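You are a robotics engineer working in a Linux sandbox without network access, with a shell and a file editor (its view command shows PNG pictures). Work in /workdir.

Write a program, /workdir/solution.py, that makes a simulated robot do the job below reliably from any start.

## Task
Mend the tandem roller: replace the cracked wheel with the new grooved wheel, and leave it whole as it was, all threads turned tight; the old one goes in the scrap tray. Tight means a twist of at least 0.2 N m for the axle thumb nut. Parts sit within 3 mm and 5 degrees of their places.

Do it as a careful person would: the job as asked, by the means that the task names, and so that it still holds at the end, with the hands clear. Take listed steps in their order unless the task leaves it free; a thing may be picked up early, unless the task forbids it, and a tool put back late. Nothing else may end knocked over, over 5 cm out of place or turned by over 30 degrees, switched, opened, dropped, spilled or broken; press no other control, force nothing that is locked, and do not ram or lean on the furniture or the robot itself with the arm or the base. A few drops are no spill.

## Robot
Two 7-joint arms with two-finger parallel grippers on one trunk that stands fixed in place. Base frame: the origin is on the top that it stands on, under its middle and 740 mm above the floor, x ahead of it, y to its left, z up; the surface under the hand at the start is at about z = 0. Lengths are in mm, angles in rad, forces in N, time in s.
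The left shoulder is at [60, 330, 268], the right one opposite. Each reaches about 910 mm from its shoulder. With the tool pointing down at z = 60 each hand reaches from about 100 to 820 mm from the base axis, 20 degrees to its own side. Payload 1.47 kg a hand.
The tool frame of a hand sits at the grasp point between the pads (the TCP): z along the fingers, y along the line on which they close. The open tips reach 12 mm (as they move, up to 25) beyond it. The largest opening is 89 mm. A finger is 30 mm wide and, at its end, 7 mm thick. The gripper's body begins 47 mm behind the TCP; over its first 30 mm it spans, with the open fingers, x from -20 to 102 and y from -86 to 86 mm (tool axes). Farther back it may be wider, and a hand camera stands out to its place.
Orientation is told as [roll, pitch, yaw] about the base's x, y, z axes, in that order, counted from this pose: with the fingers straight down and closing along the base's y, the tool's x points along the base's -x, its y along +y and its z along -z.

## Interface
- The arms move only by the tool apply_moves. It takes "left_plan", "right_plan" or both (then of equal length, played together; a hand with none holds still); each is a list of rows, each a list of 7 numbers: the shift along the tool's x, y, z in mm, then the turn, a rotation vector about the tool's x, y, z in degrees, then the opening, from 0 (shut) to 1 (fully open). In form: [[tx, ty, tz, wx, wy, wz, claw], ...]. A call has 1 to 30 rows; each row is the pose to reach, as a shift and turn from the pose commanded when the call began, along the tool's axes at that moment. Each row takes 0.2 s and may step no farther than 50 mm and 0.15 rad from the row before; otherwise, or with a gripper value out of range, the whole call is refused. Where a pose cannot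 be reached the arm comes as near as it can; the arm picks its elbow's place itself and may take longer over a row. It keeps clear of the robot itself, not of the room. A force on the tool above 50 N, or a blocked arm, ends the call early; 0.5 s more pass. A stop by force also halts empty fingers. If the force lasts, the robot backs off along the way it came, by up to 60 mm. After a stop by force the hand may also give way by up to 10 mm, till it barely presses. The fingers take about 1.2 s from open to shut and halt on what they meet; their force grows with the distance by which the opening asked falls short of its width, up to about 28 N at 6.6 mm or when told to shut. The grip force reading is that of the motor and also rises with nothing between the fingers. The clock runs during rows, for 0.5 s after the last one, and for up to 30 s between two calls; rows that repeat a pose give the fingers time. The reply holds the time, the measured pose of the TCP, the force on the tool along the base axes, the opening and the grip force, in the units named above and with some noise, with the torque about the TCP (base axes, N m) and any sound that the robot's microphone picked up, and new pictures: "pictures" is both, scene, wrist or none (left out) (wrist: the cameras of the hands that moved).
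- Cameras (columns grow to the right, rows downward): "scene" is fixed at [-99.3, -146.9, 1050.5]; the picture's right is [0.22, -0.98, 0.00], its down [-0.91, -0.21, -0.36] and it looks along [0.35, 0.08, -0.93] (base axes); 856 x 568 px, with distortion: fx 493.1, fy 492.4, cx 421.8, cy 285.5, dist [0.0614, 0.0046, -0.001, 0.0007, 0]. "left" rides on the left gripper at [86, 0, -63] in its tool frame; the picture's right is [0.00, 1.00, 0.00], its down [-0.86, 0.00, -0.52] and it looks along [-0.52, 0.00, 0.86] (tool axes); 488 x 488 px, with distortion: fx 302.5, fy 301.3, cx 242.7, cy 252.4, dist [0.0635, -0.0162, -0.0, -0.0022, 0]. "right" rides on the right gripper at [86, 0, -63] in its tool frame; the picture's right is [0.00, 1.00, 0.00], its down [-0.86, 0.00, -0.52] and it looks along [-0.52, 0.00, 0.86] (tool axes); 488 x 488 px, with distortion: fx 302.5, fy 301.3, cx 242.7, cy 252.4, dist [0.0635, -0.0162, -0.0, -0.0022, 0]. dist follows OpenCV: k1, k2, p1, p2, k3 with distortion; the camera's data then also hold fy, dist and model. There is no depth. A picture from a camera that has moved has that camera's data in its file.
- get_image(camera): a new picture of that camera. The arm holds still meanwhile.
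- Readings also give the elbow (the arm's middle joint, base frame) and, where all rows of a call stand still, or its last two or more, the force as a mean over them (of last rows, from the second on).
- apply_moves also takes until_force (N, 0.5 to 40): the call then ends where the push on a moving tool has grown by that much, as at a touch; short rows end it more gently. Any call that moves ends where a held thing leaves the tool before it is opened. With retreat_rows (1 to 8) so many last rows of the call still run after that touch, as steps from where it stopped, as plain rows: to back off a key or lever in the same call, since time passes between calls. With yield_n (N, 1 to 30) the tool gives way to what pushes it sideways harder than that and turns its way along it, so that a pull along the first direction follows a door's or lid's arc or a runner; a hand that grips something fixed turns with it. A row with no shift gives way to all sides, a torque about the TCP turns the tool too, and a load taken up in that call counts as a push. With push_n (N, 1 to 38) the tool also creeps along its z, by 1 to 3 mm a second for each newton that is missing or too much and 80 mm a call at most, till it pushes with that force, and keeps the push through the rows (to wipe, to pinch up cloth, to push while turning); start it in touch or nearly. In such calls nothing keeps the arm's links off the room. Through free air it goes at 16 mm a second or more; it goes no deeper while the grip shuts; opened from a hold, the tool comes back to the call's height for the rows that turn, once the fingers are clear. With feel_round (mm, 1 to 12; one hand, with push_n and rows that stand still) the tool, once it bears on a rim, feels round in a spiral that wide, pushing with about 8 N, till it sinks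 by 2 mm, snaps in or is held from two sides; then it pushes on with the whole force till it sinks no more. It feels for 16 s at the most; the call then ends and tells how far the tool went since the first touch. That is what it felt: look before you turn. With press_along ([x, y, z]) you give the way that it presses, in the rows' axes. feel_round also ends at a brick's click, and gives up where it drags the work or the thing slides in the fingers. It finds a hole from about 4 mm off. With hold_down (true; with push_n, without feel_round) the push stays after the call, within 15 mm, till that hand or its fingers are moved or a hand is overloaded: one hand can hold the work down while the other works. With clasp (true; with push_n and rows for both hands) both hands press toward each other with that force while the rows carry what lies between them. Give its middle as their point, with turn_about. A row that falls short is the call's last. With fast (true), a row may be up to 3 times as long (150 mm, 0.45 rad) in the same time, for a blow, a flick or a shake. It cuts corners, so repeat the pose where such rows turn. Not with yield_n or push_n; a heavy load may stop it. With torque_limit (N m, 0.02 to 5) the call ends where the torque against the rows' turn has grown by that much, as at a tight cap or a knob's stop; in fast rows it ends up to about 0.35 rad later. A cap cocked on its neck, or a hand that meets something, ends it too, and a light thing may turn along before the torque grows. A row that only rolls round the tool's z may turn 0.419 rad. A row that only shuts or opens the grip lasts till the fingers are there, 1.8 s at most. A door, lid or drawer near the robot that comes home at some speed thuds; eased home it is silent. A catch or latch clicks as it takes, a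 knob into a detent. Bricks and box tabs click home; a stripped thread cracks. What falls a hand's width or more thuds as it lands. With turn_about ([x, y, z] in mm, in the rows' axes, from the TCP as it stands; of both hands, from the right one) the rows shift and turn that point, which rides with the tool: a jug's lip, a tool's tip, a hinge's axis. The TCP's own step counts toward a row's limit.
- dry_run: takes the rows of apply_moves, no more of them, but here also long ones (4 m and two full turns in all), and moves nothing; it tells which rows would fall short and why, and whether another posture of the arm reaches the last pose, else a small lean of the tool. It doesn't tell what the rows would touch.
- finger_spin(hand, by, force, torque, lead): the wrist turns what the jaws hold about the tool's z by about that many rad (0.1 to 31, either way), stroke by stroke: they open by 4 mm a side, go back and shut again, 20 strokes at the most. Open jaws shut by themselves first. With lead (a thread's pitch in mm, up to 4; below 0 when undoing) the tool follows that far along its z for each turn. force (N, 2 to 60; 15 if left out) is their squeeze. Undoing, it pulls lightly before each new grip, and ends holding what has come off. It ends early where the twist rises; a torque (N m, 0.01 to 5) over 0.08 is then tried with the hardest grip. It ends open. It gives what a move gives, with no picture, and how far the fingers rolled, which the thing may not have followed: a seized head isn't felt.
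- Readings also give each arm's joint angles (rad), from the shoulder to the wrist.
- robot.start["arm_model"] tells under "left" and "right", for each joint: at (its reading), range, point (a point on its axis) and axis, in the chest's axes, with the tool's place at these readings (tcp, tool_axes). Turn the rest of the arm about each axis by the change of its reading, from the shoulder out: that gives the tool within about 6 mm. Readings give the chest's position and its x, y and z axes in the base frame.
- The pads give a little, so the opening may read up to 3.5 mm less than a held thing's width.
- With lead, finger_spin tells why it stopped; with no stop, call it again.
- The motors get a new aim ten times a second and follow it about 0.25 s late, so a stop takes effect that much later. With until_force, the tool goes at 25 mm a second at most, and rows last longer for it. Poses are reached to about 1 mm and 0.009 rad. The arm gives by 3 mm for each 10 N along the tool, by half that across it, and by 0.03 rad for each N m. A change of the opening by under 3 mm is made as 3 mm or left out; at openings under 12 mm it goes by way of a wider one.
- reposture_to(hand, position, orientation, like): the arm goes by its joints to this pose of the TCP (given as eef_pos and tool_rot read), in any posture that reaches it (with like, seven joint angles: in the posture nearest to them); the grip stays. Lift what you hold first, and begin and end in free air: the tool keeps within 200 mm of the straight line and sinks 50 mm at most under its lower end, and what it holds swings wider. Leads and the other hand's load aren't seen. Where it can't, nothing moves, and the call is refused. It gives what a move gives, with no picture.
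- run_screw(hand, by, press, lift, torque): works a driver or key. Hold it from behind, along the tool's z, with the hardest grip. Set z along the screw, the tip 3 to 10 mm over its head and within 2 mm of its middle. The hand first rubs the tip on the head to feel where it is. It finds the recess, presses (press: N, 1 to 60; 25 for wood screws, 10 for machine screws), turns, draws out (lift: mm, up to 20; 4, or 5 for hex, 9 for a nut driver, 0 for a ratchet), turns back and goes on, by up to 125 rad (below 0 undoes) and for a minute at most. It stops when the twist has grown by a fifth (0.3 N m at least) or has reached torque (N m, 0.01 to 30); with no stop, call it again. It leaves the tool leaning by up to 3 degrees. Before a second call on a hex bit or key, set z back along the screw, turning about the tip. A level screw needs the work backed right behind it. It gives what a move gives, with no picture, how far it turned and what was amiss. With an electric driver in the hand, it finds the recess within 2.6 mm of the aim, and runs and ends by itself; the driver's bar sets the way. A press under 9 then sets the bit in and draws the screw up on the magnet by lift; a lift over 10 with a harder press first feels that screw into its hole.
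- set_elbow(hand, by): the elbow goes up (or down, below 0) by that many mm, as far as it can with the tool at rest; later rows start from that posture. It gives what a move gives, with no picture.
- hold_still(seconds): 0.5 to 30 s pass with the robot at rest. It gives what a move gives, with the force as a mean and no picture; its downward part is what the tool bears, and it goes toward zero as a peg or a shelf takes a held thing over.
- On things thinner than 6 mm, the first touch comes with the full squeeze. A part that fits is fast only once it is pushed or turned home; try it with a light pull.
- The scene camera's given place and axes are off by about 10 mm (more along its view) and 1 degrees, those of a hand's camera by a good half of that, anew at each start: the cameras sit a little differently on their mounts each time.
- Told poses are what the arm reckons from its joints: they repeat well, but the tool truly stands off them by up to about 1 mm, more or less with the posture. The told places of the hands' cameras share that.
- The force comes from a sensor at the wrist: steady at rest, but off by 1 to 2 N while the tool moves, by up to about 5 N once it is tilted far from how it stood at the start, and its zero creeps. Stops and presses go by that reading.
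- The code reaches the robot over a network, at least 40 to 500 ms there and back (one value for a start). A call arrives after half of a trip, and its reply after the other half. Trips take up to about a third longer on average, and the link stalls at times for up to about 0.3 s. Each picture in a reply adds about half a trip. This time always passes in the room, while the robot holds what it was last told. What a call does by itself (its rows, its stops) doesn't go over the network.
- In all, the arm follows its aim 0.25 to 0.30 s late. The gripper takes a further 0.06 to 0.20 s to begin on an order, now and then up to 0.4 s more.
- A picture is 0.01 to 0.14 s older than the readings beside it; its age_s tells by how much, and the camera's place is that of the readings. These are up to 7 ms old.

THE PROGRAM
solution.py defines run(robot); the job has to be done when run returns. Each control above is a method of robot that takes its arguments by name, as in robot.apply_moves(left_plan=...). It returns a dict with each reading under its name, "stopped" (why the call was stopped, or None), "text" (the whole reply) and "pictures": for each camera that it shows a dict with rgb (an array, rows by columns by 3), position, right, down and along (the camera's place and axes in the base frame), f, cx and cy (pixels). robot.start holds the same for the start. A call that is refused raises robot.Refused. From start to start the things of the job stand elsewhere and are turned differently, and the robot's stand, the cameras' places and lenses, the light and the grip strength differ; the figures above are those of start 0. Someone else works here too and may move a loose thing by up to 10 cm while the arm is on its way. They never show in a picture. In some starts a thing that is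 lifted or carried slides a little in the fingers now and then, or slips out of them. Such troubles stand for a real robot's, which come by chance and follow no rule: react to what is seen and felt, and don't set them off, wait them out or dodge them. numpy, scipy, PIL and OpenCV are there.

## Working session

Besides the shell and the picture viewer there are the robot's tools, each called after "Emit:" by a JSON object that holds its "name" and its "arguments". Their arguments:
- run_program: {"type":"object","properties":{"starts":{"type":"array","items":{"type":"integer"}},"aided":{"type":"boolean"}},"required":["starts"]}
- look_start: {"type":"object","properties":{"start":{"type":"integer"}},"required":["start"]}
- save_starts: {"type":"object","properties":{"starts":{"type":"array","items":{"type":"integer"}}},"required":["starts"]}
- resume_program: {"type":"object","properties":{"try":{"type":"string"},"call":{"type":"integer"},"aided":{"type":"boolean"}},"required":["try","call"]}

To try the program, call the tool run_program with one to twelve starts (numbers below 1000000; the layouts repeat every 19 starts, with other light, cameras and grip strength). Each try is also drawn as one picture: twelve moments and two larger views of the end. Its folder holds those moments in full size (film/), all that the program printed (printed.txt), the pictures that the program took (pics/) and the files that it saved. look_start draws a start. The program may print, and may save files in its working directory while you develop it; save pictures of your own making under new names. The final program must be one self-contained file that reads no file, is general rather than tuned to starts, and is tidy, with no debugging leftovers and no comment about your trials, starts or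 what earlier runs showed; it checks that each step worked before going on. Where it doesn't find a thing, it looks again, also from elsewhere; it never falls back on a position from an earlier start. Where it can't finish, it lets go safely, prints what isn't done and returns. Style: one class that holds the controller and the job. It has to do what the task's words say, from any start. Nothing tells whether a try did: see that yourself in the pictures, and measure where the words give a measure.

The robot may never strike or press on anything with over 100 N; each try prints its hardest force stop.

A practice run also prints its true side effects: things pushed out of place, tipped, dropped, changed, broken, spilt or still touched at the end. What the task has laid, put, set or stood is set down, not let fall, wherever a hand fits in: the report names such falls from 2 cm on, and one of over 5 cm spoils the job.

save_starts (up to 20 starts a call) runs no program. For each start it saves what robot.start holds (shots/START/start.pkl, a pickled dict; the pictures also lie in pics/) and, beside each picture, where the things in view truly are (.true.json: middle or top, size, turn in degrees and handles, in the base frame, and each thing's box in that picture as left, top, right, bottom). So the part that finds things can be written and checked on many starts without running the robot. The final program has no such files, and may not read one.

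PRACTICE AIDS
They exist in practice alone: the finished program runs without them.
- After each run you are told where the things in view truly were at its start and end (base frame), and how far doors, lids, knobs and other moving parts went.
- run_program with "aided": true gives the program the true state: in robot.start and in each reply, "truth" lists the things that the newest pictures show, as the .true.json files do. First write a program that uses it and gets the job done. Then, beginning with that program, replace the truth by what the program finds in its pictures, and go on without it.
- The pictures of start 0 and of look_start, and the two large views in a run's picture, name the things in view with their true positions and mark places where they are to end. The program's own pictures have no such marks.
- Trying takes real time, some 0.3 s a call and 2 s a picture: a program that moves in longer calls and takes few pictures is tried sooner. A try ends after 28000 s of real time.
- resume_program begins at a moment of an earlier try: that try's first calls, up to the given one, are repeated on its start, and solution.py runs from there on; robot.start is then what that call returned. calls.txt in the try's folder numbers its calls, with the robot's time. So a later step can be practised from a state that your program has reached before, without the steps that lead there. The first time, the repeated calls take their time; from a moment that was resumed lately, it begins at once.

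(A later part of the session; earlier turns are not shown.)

Emit:
{"name": "run_program", "arguments": {"starts": [0,9,5,10,6,13], "aided": true}}

```text
start 0: the program ran to its end; ended at 18 s after 40 calls; force stops 0; side effects: none; picture: runs/010_start0/film.png
truly, at the start (base frame, mm): grooved wheel middle [317.0, 239.0, 7.0], turned 117.0 degrees; grooved wheel middle [135.0, 61.0, 13.0], turned -90.0 degrees; carriage cover middle [143.0, 100.0, 34.0], turned -90.0 degrees; axle thumb nut middle [135.0, 139.0, 45.0], turned -90.0 degrees; axle thumb nut middle [135.0, 61.0, 45.0], turned -90.0 degrees; cracked wheel middle [135.0, 139.0, 13.0], turned -90.0 degrees; scrap tray top [120.0, -200.0, 4.0], turned -90.0 degrees; leaflet middle [494.0, 183.0, 133.0], turned -85.0 degrees; scrap tray middle [120.0, -200.0, 15.0], turned -90.0 degrees
truly, at the end (base frame, mm): grooved wheel middle [135.0, 61.0, 13.0], turned -90.0 degrees; carriage cover middle [143.0, 100.0, 34.0], turned -90.0 degrees; axle thumb nut middle [135.0, 139.0, 45.0], turned -90.0 degrees; axle thumb nut middle [135.0, 61.0, 45.0], turned -90.0 degrees; cracked wheel middle [135.0, 139.0, 13.0], turned -90.0 degrees; scrap tray top [120.0, -200.0, 4.0], turned -90.0 degrees; tandem roller carriage middle [143.0, 100.0, 24.0], turned -90.0 degrees; scrap tray middle [120.0, -200.0, 15.0], turned -90.0 degrees; leaflet middle [494.0, 183.0, 133.0], turned -85.0 degrees
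arm left [135. 100.] -180.0
[0.646, -0.777, 0.634, 2.848, 0.504, 1.026, -0.407] [-99.0, 411.1, 506.9]
stud -39 r 205 [(-150, 'ok'), (-120, 'ok'), (-90, 'ok'), (0, 'ok'), (90, 'ok'), (120, 'ok'), (150, 'ok')]
  wheel [(0, 'ok'), (180, 'ok')]
stud 39 r 279 [(-150, 'ok'), (-120, 'ok'), (-90, 'ok'), (0, 'ok'), (90, 'ok'), (120, 'ok'), (150, 'ok')]
  wheel [(0, 'ok'), (180, 'ok')]
cover [(90, 'ok'), (-90, 'ok')]
tray [(-25, 0, 0, 'ok'), (-25, 90, 0, 'ok'), (-25, 180, 0, 'ok'), (-25, 270, 0, 'ok')]
traytilt [(0, 10, 'ok'), (0, 20, 'ok'), (0, 30, 'ok'), (0, -20, 'the arm would meet the other'), (150, -20, 'ok'), (150, -30, 'ok')]
new [317.0, 239.0, 7.0] [(0, 'ok'), (90, 'ok'), (180, 'ok'), (270, 'ok')]

start 9: the program ran to its end; ended at 27 s after 39 calls; force stops 0; side effects: none; picture: runs/010_start9/film.png
truly, at the start (base frame, mm): grooved wheel middle [66.0, 173.0, 7.0], turned 85.0 degrees; grooved wheel middle [185.0, 61.0, 13.0], turned -90.0 degrees; carriage cover middle [193.0, 100.0, 34.0], turned -90.0 degrees; axle thumb nut middle [185.0, 139.0, 45.0], turned -90.0 degrees; axle thumb nut middle [185.0, 61.0, 45.0], turned -90.0 degrees; cracked wheel middle [185.0, 139.0, 13.0], turned -90.0 degrees; scrap tray top [170.0, -200.0, 4.0], turned -90.0 degrees; leaflet middle [535.0, 32.0, 133.0], turned -81.0 degrees; tandem roller carriage middle [193.0, 100.0, 24.0], turned -90.0 degrees; scrap tray middle [170.0, -200.0, 15.0], turned -90.0 degrees
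truly, at the end (base frame, mm): grooved wheel middle [66.0, 173.0, 7.0], turned 85.0 degrees; grooved wheel middle [185.0, 61.0, 13.0], turned -90.0 degrees; carriage cover middle [193.0, 100.0, 34.0], turned -90.0 degrees; axle thumb nut middle [185.0, 139.0, 45.0], turned -90.0 degrees; axle thumb nut middle [185.0, 61.0, 45.0], turned -90.0 degrees; cracked wheel middle [185.0, 139.0, 13.0], turned -90.0 degrees; scrap tray top [170.0, -200.0, 4.0], turned -90.0 degrees; tandem roller carriage middle [193.0, 100.0, 24.0], turned -90.0 degrees; scrap tray middle [170.0, -200.0, 15.0], turned -90.0 degrees; leaflet middle [535.0, 32.0, 133.0], turned -81.0 degrees
arm left [185. 100.] -180.0
[0.84, -0.653, 0.248, 2.861, 0.192, 0.929, -0.15] [-40.9, 424.1, 532.0]
stud -39 r 228 [(-150, 'ok'), (-120, 'ok'), (-90, 'ok'), (0, 'ok'), (90, 'ok'), (120, 'ok'), (150, 'ok')]
  wheel [(0, 'ok'), (180, 'ok')]
stud 39 r 297 [(-150, 'ok'), (-120, 'ok'), (-90, 'ok'), (0, 'ok'), (90, 'ok'), (120, 'ok'), (150, 'ok')]
  wheel [(0, 'ok'), (180, 'ok')]
cover [(90, 'ok'), (-90, 'ok')]
tray [(-25, 0, 0, 'ok'), (-25, 90, 0, 'ok'), (-25, 180, 0, 'ok'), (-25, 270, 0, 'ok')]
traytilt [(0, 10, 'ok'), (0, 20, 'ok'), (0, 30, 'ok'), (0, -20, 'ok'), (150, -20, 'ok'), (150, -30, 'ok')]
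new [66.0, 173.0, 7.0] [(0, 'joint 4 at its end (1 is at '), (90, 'joint 4 at its end (1 is at '), (180, 'joint 4 at its end (1 is at '), (270, 'joint 4, 7 at its end (1 is ')]

start 5: the program ran to its end; ended at 31 s after 39 calls; force stops 0; side effects: none; picture: runs/010_start5/film.png
truly, at the start (base frame, mm): grooved wheel middle [296.0, 436.0, 7.0], turned 127.0 degrees; grooved wheel middle [185.0, 211.0, 13.0], turned -90.0 degrees; carriage cover middle [193.0, 250.0, 34.0], turned -90.0 degrees; axle thumb nut middle [185.0, 289.0, 45.0], turned -90.0 degrees; axle thumb nut middle [185.0, 211.0, 45.0], turned -90.0 degrees; cracked wheel middle [185.0, 289.0, 13.0], turned -90.0 degrees; scrap tray top [170.0, -50.0, 4.0], turned -90.0 degrees; leaflet middle [523.0, 240.0, 133.0], turned -97.0 degrees; short offcut middle [805.0, 4.0, 422.0], turned 88.0 degrees; scrap tray middle [170.0, -50.0, 15.0], turned -90.0 degrees; short offcut middle [870.0, 16.0, 422.0], turned 89.0 degrees; tandem roller carriage middle [193.0, 250.0, 24.0], turned -90.0 degrees
truly, at the end (base frame, mm): grooved wheel middle [296.0, 436.0, 7.0], turned 127.0 degrees; grooved wheel middle [185.0, 211.0, 13.0], turned -90.0 degrees; carriage cover middle [193.0, 250.0, 34.0], turned -90.0 degrees; axle thumb nut middle [185.0, 289.0, 45.0], turned -90.0 degrees; axle thumb nut middle [185.0, 211.0, 45.0], turned -90.0 degrees; cracked wheel middle [185.0, 289.0, 13.0], turned -90.0 degrees; scrap tray top [170.0, -50.0, 4.0], turned -90.0 degrees; tandem roller carriage middle [193.0, 250.0, 24.0], turned -90.0 degrees; leaflet middle [523.0, 240.0, 133.0], turned -97.0 degrees; scrap tray middle [170.0, -50.0, 15.0], turned -90.0 degrees
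arm left [185. 250.] -180.0
[0.312, -0.672, 0.272, 2.869, 0.213, 0.934, -0.176] [-80.1, 360.0, 529.1]
stud -39 r 132 [(-150, 'joint 2, 4 at its end (1 is '), (-120, 'joint 2, 4 at its end (1 is '), (-90, 'joint 2, 4 at its end (1 is '), (0, 'joint 2, 4 at its end (1 is '), (90, 'joint 2, 4 at its end (1 is '), (120, 'joint 2, 4 at its end (1 is '), (150, 'joint 2, 4, 7 at its end (1 ')]
  wheel [(0, 'joint 2, 4 at its end (1 is '), (180, 'joint 2, 4 at its end (1 is ')]
stud 39 r 173 [(-150, 'ok'), (-120, 'ok'), (-90, 'ok'), (0, 'ok'), (90, 'ok'), (120, 'ok'), (150, 'joint 4, 7 at its end (1 is ')]
  wheel [(0, 'ok'), (180, 'ok')]
cover [(90, 'joint 2, 4 at its end (1 is '), (-90, 'joint 2, 4 at its end (1 is ')]
tray [(-25, 0, 0, 'ok'), (-25, 90, 0, 'ok'), (-25, 180, 0, 'ok'), (-25, 270, 0, 'ok')]
traytilt [(0, 10, 'ok'), (0, 20, 'ok'), (0, 30, 'ok'), (0, -20, 'ok'), (150, -20, 'ok'), (150, -30, 'ok')]
new [296.0, 436.0, 7.0] [(0, 'ok'), (90, 'ok'), (180, 'ok'), (270, 'ok')]

start 10: the program ran to its end; ended at 28 s after 39 calls; force stops 0; side effects: none; picture: runs/010_start10/film.png
truly, at the start (base frame, mm): grooved wheel middle [323.0, 131.0, 7.0], turned -101.0 degrees; grooved wheel middle [235.0, -189.0, 13.0], turned -90.0 degrees; carriage cover middle [243.0, -150.0, 34.0], turned -90.0 degrees; axle thumb nut middle [235.0, -111.0, 45.0], turned -90.0 degrees; axle thumb nut middle [235.0, -189.0, 45.0], turned -90.0 degrees; cracked wheel middle [235.0, -111.0, 13.0], turned -90.0 degrees; scrap tray top [220.0, -450.0, 4.0], turned -90.0 degrees; leaflet middle [561.0, -165.0, 133.0], turned -87.0 degrees; scrap tray middle [220.0, -450.0, 15.0], turned -90.0 degrees; tandem roller carriage middle [243.0, -150.0, 24.0],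 turned -90.0 degrees
truly, at the end (base frame, mm): grooved wheel middle [323.0, 131.0, 7.0], turned -101.0 degrees; grooved wheel middle [235.0, -189.0, 13.0], turned -90.0 degrees; carriage cover middle [243.0, -150.0, 34.0], turned -90.0 degrees; axle thumb nut middle [235.0, -111.0, 45.0], turned -90.0 degrees; axle thumb nut middle [235.0, -189.0, 45.0], turned -90.0 degrees; cracked wheel middle [235.0, -111.0, 13.0], turned -90.0 degrees; scrap tray top [220.0, -450.0, 4.0], turned -90.0 degrees; tandem roller carriage middle [243.0, -150.0, 24.0], turned -90.0 degrees; leaflet middle [561.0, -165.0, 133.0], turned -87.0 degrees; scrap tray middle [220.0, -450.0, 15.0], turned -90.0 degrees
arm right [ 235. -150.] -180.0
[0.215, -0.766, 0.609, 2.852, 0.485, 1.014, -0.391] [-115.0, -336.9, 509.2]
stud -39 r 280 [(-150, 'ok'), (-120, 'ok'), (-90, 'ok'), (0, 'ok'), (90, 'ok'), (120, 'ok'), (150, 'ok')]
  wheel [(0, 'ok'), (180, 'ok')]
stud 39 r 225 [(-150, 'ok'), (-120, 'ok'), (-90, 'ok'), (0, 'ok'), (90, 'ok'), (120, 'ok'), (150, 'ok')]
  wheel [(0, 'ok'), (180, 'ok')]
cover [(90, 'ok'), (-90, 'ok')]
tray [(-25, 0, 0, 'joint 2, 7 at its end (1 is '), (-25, 90, 0, 'ok'), (-25, 180, 0, 'ok'), (-25, 270, 0, 'ok')]
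traytilt [(0, 10, 'joint 4 at its end (1 is at '), (0, 20, 'joint 2, 4 at its end (1 is '), (0, 30, 'joint 2, 4 at its end (1 is '), (0, -20, 'ok'), (150, -20, 'joint 4 at its end (1 is at '), (150, -30, 'joint 4 at its end (1 is at ')]
new [323.0, 131.0, 7.0] [(0, 'ok'), (90, 'ok'), (180, 'ok'), (270, 'ok')]

start 6: the program ran to its end; ended at 19 s after 39 calls; force stops 0; side effects: none; picture: runs/010_start6/film.png
truly, at the start (base frame, mm): grooved wheel middle [339.0, 81.0, 7.0], turned -165.0 degrees; grooved wheel middle [589.0, -65.0, 13.0], turned 0.0 degrees; spacer collar middle [589.0, -65.0, 25.0], turned 0.0 degrees; carriage cover middle [550.0, -57.0, 34.0], turned 0.0 degrees; axle thumb nut middle [511.0, -65.0, 45.0], turned 0.0 degrees; axle thumb nut middle [589.0, -65.0, 45.0], turned 0.0 degrees; cracked wheel middle [511.0, -65.0, 13.0], turned 0.0 degrees; scrap tray top [850.0, -80.0, 4.0], turned 0.0 degrees; tandem roller carriage middle [550.0, -57.0, 24.0], turned 0.0 degrees; leaflet middle [661.0, 203.0, 133.0], turned -10.0 degrees
truly, at the end (base frame, mm): grooved wheel middle [339.0, 81.0, 7.0], turned -165.0 degrees; grooved wheel middle [589.0, -65.0, 13.0], turned 0.0 degrees; spacer collar middle [589.0, -65.0, 25.0], turned 0.0 degrees; carriage cover middle [550.0, -57.0, 34.0], turned 0.0 degrees; axle thumb nut middle [511.0, -65.0, 45.0], turned 0.0 degrees; axle thumb nut middle [589.0, -65.0, 45.0], turned 0.0 degrees; cracked wheel middle [511.0, -65.0, 13.0], turned 0.0 degrees; scrap tray top [850.0, -80.0, 4.0], turned 0.0 degrees; tandem roller carriage middle [550.0, -57.0, 24.0], turned 0.0 degrees; leaflet middle [661.0, 203.0, 133.0], turned -10.0 degrees; scrap tray middle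 [850.0, -80.0, 15.0], turned 0.0 degrees
arm right [550. -65.] -90.0
[1.274, 0.569, -0.929, 1.784, 0.52, 1.056, -0.34] [154.0, -166.0, 497.8]
stud -39 r 523 [(-150, 'ok'), (-120, 'ok'), (-90, 'ok'), (0, 'ok'), (90, 'ok'), (120, 'ok'), (150, 'ok')]
  wheel [(0, 'ok'), (180, 'ok')]
stud 39 r 592 [(-150, 'ok'), (-120, 'ok'), (-90, 'ok'), (0, 'ok'), (90, 'ok'), (120, 'ok'), (150, 'ok')]
  wheel [(0, 'ok'), (180, 'ok')]
cover [(90, 'ok'), (-90, 'ok')]
tray [(-25, 0, 0, 'the arm is stretched'), (-25, 90, 0, 'the arm is stretched'), (-25, 180, 0, 'the arm is stretched'), (-25, 270, 0, 'the arm is stretched')]
traytilt [(0, 10, 'the arm is stretched'), (0, 20, 'ok'), (0, 30, 'ok'), (0, -20, 'the arm is stretched'), (150, -20, 'the arm is stretched'), (150, -30, 'ok')]
new [339.0, 81.0, 7.0] [(0, 'ok'), (90, 'ok'), (180, 'ok'), (270, 'ok')]

start 13: the program ran to its end; ended at 17 s after 39 calls; force stops 0; side effects: none; picture: runs/010_start13/film.png
truly, at the start (base frame, mm): grooved wheel middle [729.0, -6.0, 7.0], turned -125.0 degrees; grooved wheel middle [511.0, 65.0, 13.0], turned 180.0 degrees; carriage cover middle [550.0, 57.0, 34.0], turned 180.0 degrees; axle thumb nut middle [589.0, 65.0, 45.0], turned 180.0 degrees; axle thumb nut middle [511.0, 65.0, 45.0], turned 180.0 degrees; cracked wheel middle [589.0, 65.0, 13.0], turned 180.0 degrees; scrap tray top [250.0, 80.0, 4.0], turned 180.0 degrees; leaflet middle [660.0, -200.0, 133.0], turned 167.0 degrees; tandem roller carriage middle [550.0, 57.0, 24.0], turned 180.0 degrees; scrap tray middle [250.0, 80.0, 15.0], turned 180.0 degrees
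truly, at the end (base frame, mm): grooved wheel middle [729.0, -6.0, 7.0], turned -125.0 degrees; grooved wheel middle [511.0, 65.0, 13.0], turned 180.0 degrees; carriage cover middle [550.0, 57.0, 34.0], turned 180.0 degrees; axle thumb nut middle [589.0, 65.0, 45.0], turned 180.0 degrees; axle thumb nut middle [511.0, 65.0, 45.0], turned 180.0 degrees; cracked wheel middle [589.0, 65.0, 13.0], turned 180.0 degrees; scrap tray top [250.0, 80.0, 4.0], turned 180.0 degrees; tandem roller carriage middle [550.0, 57.0, 24.0], turned 180.0 degrees; leaflet middle [660.0, -200.0, 133.0], turned 167.0 degrees; scrap tray middle [250.0, 80.0, 15.0], turned 180.0 degrees
arm left [550.  65.] 90.0
[2.812, -0.611, -2.145, 1.778, -0.579, 1.08, 0.374] [255.0, 349.9, 492.1]
stud -39 r 592 [(-150, 'ok'), (-120, 'ok'), (-90, 'ok'), (0, 'ok'), (90, 'ok'), (120, 'ok'), (150, 'ok')]
  wheel [(0, 'ok'), (180, 'ok')]
stud 39 r 523 [(-150, 'ok'), (-120, 'ok'), (-90, 'ok'), (0, 'ok'), (90, 'ok'), (120, 'ok'), (150, 'ok')]
  wheel [(0, 'ok'), (180, 'ok')]
cover [(90, 'ok'), (-90, 'ok')]
tray [(-25, 0, 0, 'ok'), (-25, 90, 0, 'ok'), (-25, 180, 0, 'ok'), (-25, 270, 0, 'ok')]
traytilt [(0, 10, 'ok'), (0, 20, 'ok'), (0, 30, 'ok'), (0, -20, 'ok'), (150, -20, 'ok'), (150, -30, 'ok')]
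new [729.0, -6.0, 7.0] [(0, 'joint 1 at its end (1 is at '), (90, 'joint 1 at its end (1 is at '), (180, 'joint 1 at its end (1 is at '), (270, 'joint 1 at its end (1 is at ')]
```

```bash
cd /workdir; for d in runs/01[0-5]*; do echo $d $(stat -c %y $d/solution.py | cut -c12-19); cat $d/printed.txt | sed "s/the arm would meet the robot/BODY/g; s/the arm would meet the other/OTHER/g; s/the arm would meet itself/SELF/g; s/the arm is stretched/FAR/g; s/'//g" | cut -c1-250; done
```

```text
runs/010_start0 12:44:22
arm left [135. 100.] -180.0
[0.646, -0.777, 0.634, 2.848, 0.504, 1.026, -0.407] [-99.0, 411.1, 506.9]
stud -39 r 205 [(-150, ok), (-120, ok), (-90, ok), (0, ok), (90, ok), (120, ok), (150, ok)]
  wheel [(0, ok), (180, ok)]
stud 39 r 279 [(-150, ok), (-120, ok), (-90, ok), (0, ok), (90, ok), (120, ok), (150, ok)]
  wheel [(0, ok), (180, ok)]
cover [(90, ok), (-90, ok)]
tray [(-25, 0, 0, ok), (-25, 90, 0, ok), (-25, 180, 0, ok), (-25, 270, 0, ok)]
traytilt [(0, 10, ok), (0, 20, ok), (0, 30, ok), (0, -20, OTHER), (150, -20, ok), (150, -30, ok)]
new [317.0, 239.0, 7.0] [(0, ok), (90, ok), (180, ok), (270, ok)]
runs/010_start10 12:44:21
arm right [ 235. -150.] -180.0
[0.215, -0.766, 0.609, 2.852, 0.485, 1.014, -0.391] [-115.0, -336.9, 509.2]
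stud -39 r 280 [(-150, ok), (-120, ok), (-90, ok), (0, ok), (90, ok), (120, ok), (150, ok)]
  wheel [(0, ok), (180, ok)]
stud 39 r 225 [(-150, ok), (-120, ok), (-90, ok), (0, ok), (90, ok), (120, ok), (150, ok)]
  wheel [(0, ok), (180, ok)]
cover [(90, ok), (-90, ok)]
tray [(-25, 0, 0, joint 2, 7 at its end (1 is ), (-25, 90, 0, ok), (-25, 180, 0, ok), (-25, 270, 0, ok)]
traytilt [(0, 10, joint 4 at its end (1 is at ), (0, 20, joint 2, 4 at its end (1 is ), (0, 30, joint 2, 4 at its end (1 is ), (0, -20, ok), (150, -20, joint 4 at its end (1 is at ), (150, -30, joint 4 at its end (1 is at )]
new [323.0, 131.0, 7.0] [(0, ok), (90, ok), (180, ok), (270, ok)]
runs/010_start13 12:44:22
arm left [550.  65.] 90.0
[2.812, -0.611, -2.145, 1.778, -0.579, 1.08, 0.374] [255.0, 349.9, 492.1]
stud -39 r 592 [(-150, ok), (-120, ok), (-90, ok), (0, ok), (90, ok), (120, ok), (150, ok)]
  wheel [(0, ok), (180, ok)]
stud 39 r 523 [(-150, ok), (-120, ok), (-90, ok), (0, ok), (90, ok), (120, ok), (150, ok)]
  wheel [(0, ok), (180, ok)]
cover [(90, ok), (-90, ok)]
tray [(-25, 0, 0, ok), (-25, 90, 0, ok), (-25, 180, 0, ok), (-25, 270, 0, ok)]
traytilt [(0, 10, ok), (0, 20, ok), (0, 30, ok), (0, -20, ok), (150, -20, ok), (150, -30, ok)]
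new [729.0, -6.0, 7.0] [(0, joint 1 at its end (1 is at ), (90, joint 1 at its end (1 is at ), (180, joint 1 at its end (1 is at ), (270, joint 1 at its end (1 is at )]
runs/010_start5 12:44:22
arm left [185. 250.] -180.0
[0.312, -0.672, 0.272, 2.869, 0.213, 0.934, -0.176] [-80.1, 360.0, 529.1]
stud -39 r 132 [(-150, joint 2, 4 at its end (1 is ), (-120, joint 2, 4 at its end (1 is ), (-90, joint 2, 4 at its end (1 is ), (0, joint 2, 4 at its end (1 is ), (90, joint 2, 4 at its end (1 is ), (120, joint 2, 4 at its end (1 is ), (150, joint 2
  wheel [(0, joint 2, 4 at its end (1 is ), (180, joint 2, 4 at its end (1 is )]
stud 39 r 173 [(-150, ok), (-120, ok), (-90, ok), (0, ok), (90, ok), (120, ok), (150, joint 4, 7 at its end (1 is )]
  wheel [(0, ok), (180, ok)]
cover [(90, joint 2, 4 at its end (1 is ), (-90, joint 2, 4 at its end (1 is )]
tray [(-25, 0, 0, ok), (-25, 90, 0, ok), (-25, 180, 0, ok), (-25, 270, 0, ok)]
traytilt [(0, 10, ok), (0, 20, ok), (0, 30, ok), (0, -20, ok), (150, -20, ok), (150, -30, ok)]
new [296.0, 436.0, 7.0] [(0, ok), (90, ok), (180, ok), (270, ok)]
runs/010_start6 12:44:34
arm right [550. -65.] -90.0
[1.274, 0.569, -0.929, 1.784, 0.52, 1.056, -0.34] [154.0, -166.0, 497.8]
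stud -39 r 523 [(-150, ok), (-120, ok), (-90, ok), (0, ok), (90, ok), (120, ok), (150, ok)]
  wheel [(0, ok), (180, ok)]
stud 39 r 592 [(-150, ok), (-120, ok), (-90, ok), (0, ok), (90, ok), (120, ok), (150, ok)]
  wheel [(0, ok), (180, ok)]
cover [(90, ok), (-90, ok)]
tray [(-25, 0, 0, FAR), (-25, 90, 0, FAR), (-25, 180, 0, FAR), (-25, 270, 0, FAR)]
traytilt [(0, 10, FAR), (0, 20, ok), (0, 30, ok), (0, -20, FAR), (150, -20, FAR), (150, -30, ok)]
new [339.0, 81.0, 7.0] [(0, ok), (90, ok), (180, ok), (270, ok)]
runs/010_start9 12:44:34
arm left [185. 100.] -180.0
[0.84, -0.653, 0.248, 2.861, 0.192, 0.929, -0.15] [-40.9, 424.1, 532.0]
stud -39 r 228 [(-150, ok), (-120, ok), (-90, ok), (0, ok), (90, ok), (120, ok), (150, ok)]
  wheel [(0, ok), (180, ok)]
stud 39 r 297 [(-150, ok), (-120, ok), (-90, ok), (0, ok), (90, ok), (120, ok), (150, ok)]
  wheel [(0, ok), (180, ok)]
cover [(90, ok), (-90, ok)]
tray [(-25, 0, 0, ok), (-25, 90, 0, ok), (-25, 180, 0, ok), (-25, 270, 0, ok)]
traytilt [(0, 10, ok), (0, 20, ok), (0, 30, ok), (0, -20, ok), (150, -20, ok), (150, -30, ok)]
new [66.0, 173.0, 7.0] [(0, joint 4 at its end (1 is at ), (90, joint 4 at its end (1 is at ), (180, joint 4 at its end (1 is at ), (270, joint 4, 7 at its end (1 is )]
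```

```bash
cd /workdir
cat > dev/cols.py <<'EOF'
import pickle,json,numpy as np,cv2
np.set_printoptions(precision=2,suppress=True,linewidth=200)
for s in range(19):
    st=pickle.load(open(f'/workdir/shots/{s}/start.pkl','rb'))
    out=[]
    for c in ('scene','left','right'):
        im=st['pictures'][c]['rgb'].astype(float)
        sm=cv2.blur(im,(5,5))
        m=(sm[...,2]>1.15*sm[...,0]+4)&(sm[...,2]>0.9*sm[...,1])&(sm[...,1]>1.08*sm[...,0])&(sm[...,2]>45)
        t=np.median(sm[m],0); n=np.std((im-sm)[m],0).mean()
        out.append(f'{c[0]} {m.mean():.2f} g{t[1]:4.0f} r/g {t[0]/t[1]:.2f} b/g {t[2]/t[1]:.2f} n{n:.1f}')
    print(s,' | '.join(out))
EOF
python3 dev/cols.py
```

```text
0 s 0.29 g 109 r/g 0.76 b/g 1.07 n3.1 | l 0.49 g 111 r/g 0.73 b/g 1.13 n1.6 | r 0.62 g 119 r/g 0.73 b/g 1.09 n2.3
1 s 0.29 g 122 r/g 0.81 b/g 0.99 n1.4 | l 0.54 g 151 r/g 0.76 b/g 1.01 n3.4 | r 0.63 g 149 r/g 0.79 b/g 1.03 n2.5
2 s 0.50 g 117 r/g 0.77 b/g 1.05 n3.5 | l 0.58 g 107 r/g 0.76 b/g 1.07 n2.0 | r 0.31 g 133 r/g 0.78 b/g 1.06 n1.6
3 s 0.27 g 142 r/g 0.80 b/g 1.01 n3.3 | l 0.55 g 115 r/g 0.76 b/g 1.02 n2.7 | r 0.61 g 115 r/g 0.78 b/g 1.01 n2.7
4 s 0.26 g 163 r/g 0.79 b/g 1.05 n4.9 | l 0.59 g 153 r/g 0.77 b/g 1.03 n3.3 | r 0.54 g 171 r/g 0.79 b/g 0.99 n2.5
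5 s 0.22 g 108 r/g 0.80 b/g 1.00 n1.5 | l 0.51 g 136 r/g 0.69 b/g 1.10 n3.5 | r 0.38 g 136 r/g 0.78 b/g 1.00 n3.1
6 s 0.25 g 140 r/g 0.81 b/g 0.98 n2.8 | l 0.64 g 129 r/g 0.80 b/g 1.02 n2.5 | r 0.62 g 143 r/g 0.82 b/g 1.01 n2.0
7 s 0.33 g 176 r/g 0.81 b/g 1.00 n1.4 | l 0.58 g 178 r/g 0.81 b/g 0.99 n2.4 | r 0.61 g 149 r/g 0.77 b/g 1.03 n2.7
8 s 0.38 g 101 r/g 0.75 b/g 1.05 n2.0 | l 0.62 g 115 r/g 0.76 b/g 1.05 n2.1 | r 0.49 g 101 r/g 0.78 b/g 1.04 n2.3
9 s 0.40 g 110 r/g 0.79 b/g 1.00 n2.0 | l 0.48 g 117 r/g 0.79 b/g 0.99 n2.5 | r 0.46 g 133 r/g 0.81 b/g 1.00 n2.3
10 s 0.50 g  87 r/g 0.76 b/g 1.02 n1.6 | l 0.30 g  97 r/g 0.80 b/g 0.99 n1.2 | r 0.58 g 125 r/g 0.79 b/g 1.00 n1.8
11 s 0.45 g 121 r/g 0.78 b/g 1.00 n2.1 | l 0.16 g 123 r/g 0.80 b/g 0.97 n1.8 | r 0.56 g 138 r/g 0.79 b/g 0.99 n1.9
12 s 0.37 g 187 r/g 0.79 b/g 1.03 n4.6 | l 0.43 g 158 r/g 0.77 b/g 1.03 n2.1 | r 0.60 g 170 r/g 0.80 b/g 1.01 n2.0
13 s 0.37 g 146 r/g 0.76 b/g 1.08 n3.0 | l 0.55 g 145 r/g 0.80 b/g 1.04 n2.6 | r 0.65 g 138 r/g 0.75 b/g 1.08 n2.6
14 s 0.36 g 118 r/g 0.77 b/g 1.10 n2.6 | l 0.34 g 147 r/g 0.81 b/g 1.05 n2.6 | r 0.52 g 164 r/g 0.75 b/g 1.10 n3.9
15 s 0.34 g 121 r/g 0.76 b/g 1.03 n2.4 | l 0.43 g 128 r/g 0.80 b/g 1.03 n2.9 | r 0.60 g 129 r/g 0.78 b/g 1.03 n1.8
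16 s 0.42 g 130 r/g 0.76 b/g 1.07 n2.5 | l 0.62 g 130 r/g 0.76 b/g 1.04 n1.7 | r 0.55 g 153 r/g 0.76 b/g 1.05 n2.6
17 s 0.57 g 104 r/g 0.74 b/g 1.05 n1.8 | l 0.67 g 130 r/g 0.78 b/g 1.00 n2.1 | r 0.62 g 109 r/g 0.75 b/g 1.03 n2.5
18 s 0.25 g 116 r/g 0.76 b/g 1.07 n3.1 | l 0.42 g  91 r/g 0.78 b/g 1.06 n1.9 | r 0.55 g 133 r/g 0.81 b/g 1.03 n2.1
```

```bash
cd /workdir; ls; ls runs dev v; cat dev/base.py
```

```text
dev
pics
runs
shots
solution.py
start0
v
dev:
base.py
cols.py
e1.py
e2.py
e3.py
e4.py
e5.py
e6.py
e7.py
e8.py
e9.py
mont.py

runs:
002_start1
003_start1
004_start1
005_start1
006_start1
007_start1
008_start1
009_start1
010_start0
010_start10
010_start13
010_start5
010_start6
010_start9

v:
a.png
m0.png
m1.png
m2.png
m3.png
m4.png
import numpy as np, pickle, time
from scipy.spatial.transform import Rotation as Rot
R0=np.diag([-1.,1.,-1.])
def Rz(a): return Rot.from_euler('z',a,degrees=True).as_matrix()
def down(yaw,tilt=0): return Rz(yaw)@R0@Rot.from_euler('y',tilt,degrees=True).as_matrix()
class B:
    def __init__(s,robot):
        s.r=robot; s.last=robot.start; s.claw={'left':1.,'right':1.}; s.n=0; s.model=robot.start.get('arm_model')
        for h in s.claw: s.claw[h]=min(1,s.last[h+'_width']/88.9)
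    def pose(s,h):
        return np.array(s.last[h+'_eef_pos'],float), Rot.from_euler('xyz',s.last[h+'_tool_rot']).as_matrix()@R0
    def got(s,rep,tag=''):
        if 'left_eef_pos' in rep: s.last=rep
        return rep
    def show(s,h,tag=''):
        l=s.last
        print(tag,'t',l['clock'],l[h+'_eef_pos'],l[h+'_tool_rot'],'F',l[h+'_force'],'T',l[h+'_ft_torque'],'w',l[h+'_width'],'g',l[h+'_grasp_force'],'q',l[h+'_joint angles'],'stop',l.get('stopped'))
    def rows(s,h,p,R=None,claw=None,step=30,ang=0.14,hold=0):
        p0,Ra=s.pose(h)
        if R is None: R=Ra
        d=Ra.T@(np.array(p,float)-p0); w=Rot.from_matrix(Ra.T@R).as_rotvec()
        n=max(1,int(np.ceil(max(np.linalg.norm(d)/step,np.linalg.norm(w)/ang))))
        c=s.claw[h] if claw is None else claw
        rows=[[*(d*k/n),*np.degrees(w*k/n),c] for k in range(1,n+1)]
        rows+= [rows[-1]]*hold
        return [[float(v) for v in r] for r in rows]
    def go(s,h,p,R=None,claw=None,step=30,hold=1,**kw):
        if R is None: R=s.pose(h)[1]
        while True:
            rows=s.rows(h,p,R,claw,step,hold=hold)
            if claw is not None: s.claw[h]=claw
            rep=s.got(s.r.apply_moves(**{h+'_plan':rows[:30]},**kw))
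            if len(rows)<=30 or rep['stopped']: return rep
    def grip(s,h,c,**kw):
        s.claw[h]=c
        return s.got(s.r.apply_moves(**{h+'_plan':[[0,0,0,0,0,0,c]]*3},**kw))
    def snap(s,h,tag):
        rep=s.r.get_image(camera=h); s.got(rep)
        pickle.dump({k:v for k,v in rep.items()},open(f'snap_{s.n:03d}_{tag}.pkl','wb')); s.n+=1
        return rep
    def repose(s,h,p,R,like=None):
        kw={} if like is None else {'like':[float(v) for v in like]}
        return s.got(s.r.reposture_to(hand=h,position=[float(v) for v in p],orientation=[float(v) for v in Rot.from_matrix(R@R0.T).as_euler('xyz')],**kw))
    def sh(s,h,tag=''):
        l=s.last
        print(tag,'t',l['clock'],l[h+'_eef_pos'],[round(float(np.degrees(v)),1) for v in l[h+'_tool_rot']],'F',l[h+'_force'],'T',l[h+'_ft_torque'],'w',l[h+'_width'],'g',l[h+'_grasp_force'],tail(l) or '')
    def turn(s,h,deg,dz=0,claw=None,per=23.9,hold=0,**kw):
        n=int(np.ceil(abs(deg)/per)); c=s.claw[h] if claw is None else claw; s.claw[h]=c
        rows=[[0,0,dz*j/n,0,0,deg*j/n,c] for j in range(1,n+1)]; rows+=[rows[-1]]*hold
        return s.got(s.r.apply_moves(**{h+'_plan':rows},**kw))
    def jaws(s,h,mm,n=1,**kw):
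        s.claw[h]=mm/88.9
        return s.got(s.r.apply_moves(**{h+'_plan':[[0,0,0,0,0,0,mm/88.9]]*n},**kw))
    def yaw(s,h): return np.degrees(s.last[h+'_tool_rot'][2])
    def az(s,h,p): return np.degrees(np.arctan2(p[1]-(330 if h=='left' else -330),p[0]-60))
    def phi(s,h):
        p,R=s.pose(h); f=np.degrees(np.arctan2(R[1,0],R[0,0]))-s.az(h,p)
        q=np.degrees(s.last[h+'_joint angles'][6])*(1 if h=='left' else -1)
        return f+360*np.round((q-f)/360)
    def path(s,h,p,cam,tilt=0,step=40,ang=8.0):
        p0,Ra=s.pose(h); p=np.array(p,float); sh=np.array([60,330 if h=='left' else -330])
        a0,a1=s.az(h,p0),s.az(h,p); r0,r1=np.hypot(*(p0[:2]-sh)),np.hypot(*(p[:2]-sh))
        c0=s.phi(h)+a0; c1=(cam-a1+180)%360-180+a1
        t0=Rot.from_matrix(down(c0-180).T@Ra).as_rotvec(); t1=np.radians([0,tilt,0])
        n=int(np.ceil(max(1,np.linalg.norm([r1-r0,np.radians(a1-a0)*max(r0,r1),p[2]-p0[2]])/step,np.hypot(c1-c0,np.degrees(np.linalg.norm(t1-t0)))/ang)))
        out=[]
        for k in range(1,n+1):
            t=k/n; a=np.radians(a0+(a1-a0)*t); r=r0+(r1-r0)*t
            out.append((np.array([sh[0]+r*np.cos(a),sh[1]+r*np.sin(a),p0[2]+(p[2]-p0[2])*t]),down(c0+(c1-c0)*t-180)@Rot.from_rotvec(t0+(t1-t0)*t).as_matrix()))
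        return out
    def torows(s,h,poses,base=None):
        p0,Ra=base or s.pose(h)
        return [[*map(float,Ra.T@(p-p0)),*map(float,Rot.from_matrix(Ra.T@R).as_rotvec(degrees=True)),s.claw[h]] for p,R in poses]
    def mv(s,h,p,cam,tilt=0,mm=None,**kw):
        if mm is not None: s.claw[h]=mm/88.9
        poses=s.path(h,p,cam,tilt)
        for i in range(0,len(poses),29):
            rows=s.torows(h,poses[i:i+29]); rep=s.got(s.r.apply_moves(**{h+'_plan':rows+rows[-1:]},**kw))
            if tail(rep): print('   mv',p,cam,tail(rep))
        return rep
    def dry(s,h,p,cam,tilt=0):
        return s.r.dry_run(**{h+'_plan':s.torows(h,s.path(h,p,cam,tilt,step=80,ang=25))})['text']
def tail(rep): return [l[:170] for l in rep['text'].split('\n') if not l.startswith(('left_','right_','chest','clock','left joints','right joints'))]
def tr(rep,names): return [(t['name'][:12],t.get('centre'),t.get('yaw'),t.get('tilt')) for t in rep.get('truth',[]) if any(n in t['name'] for n in names)]
```

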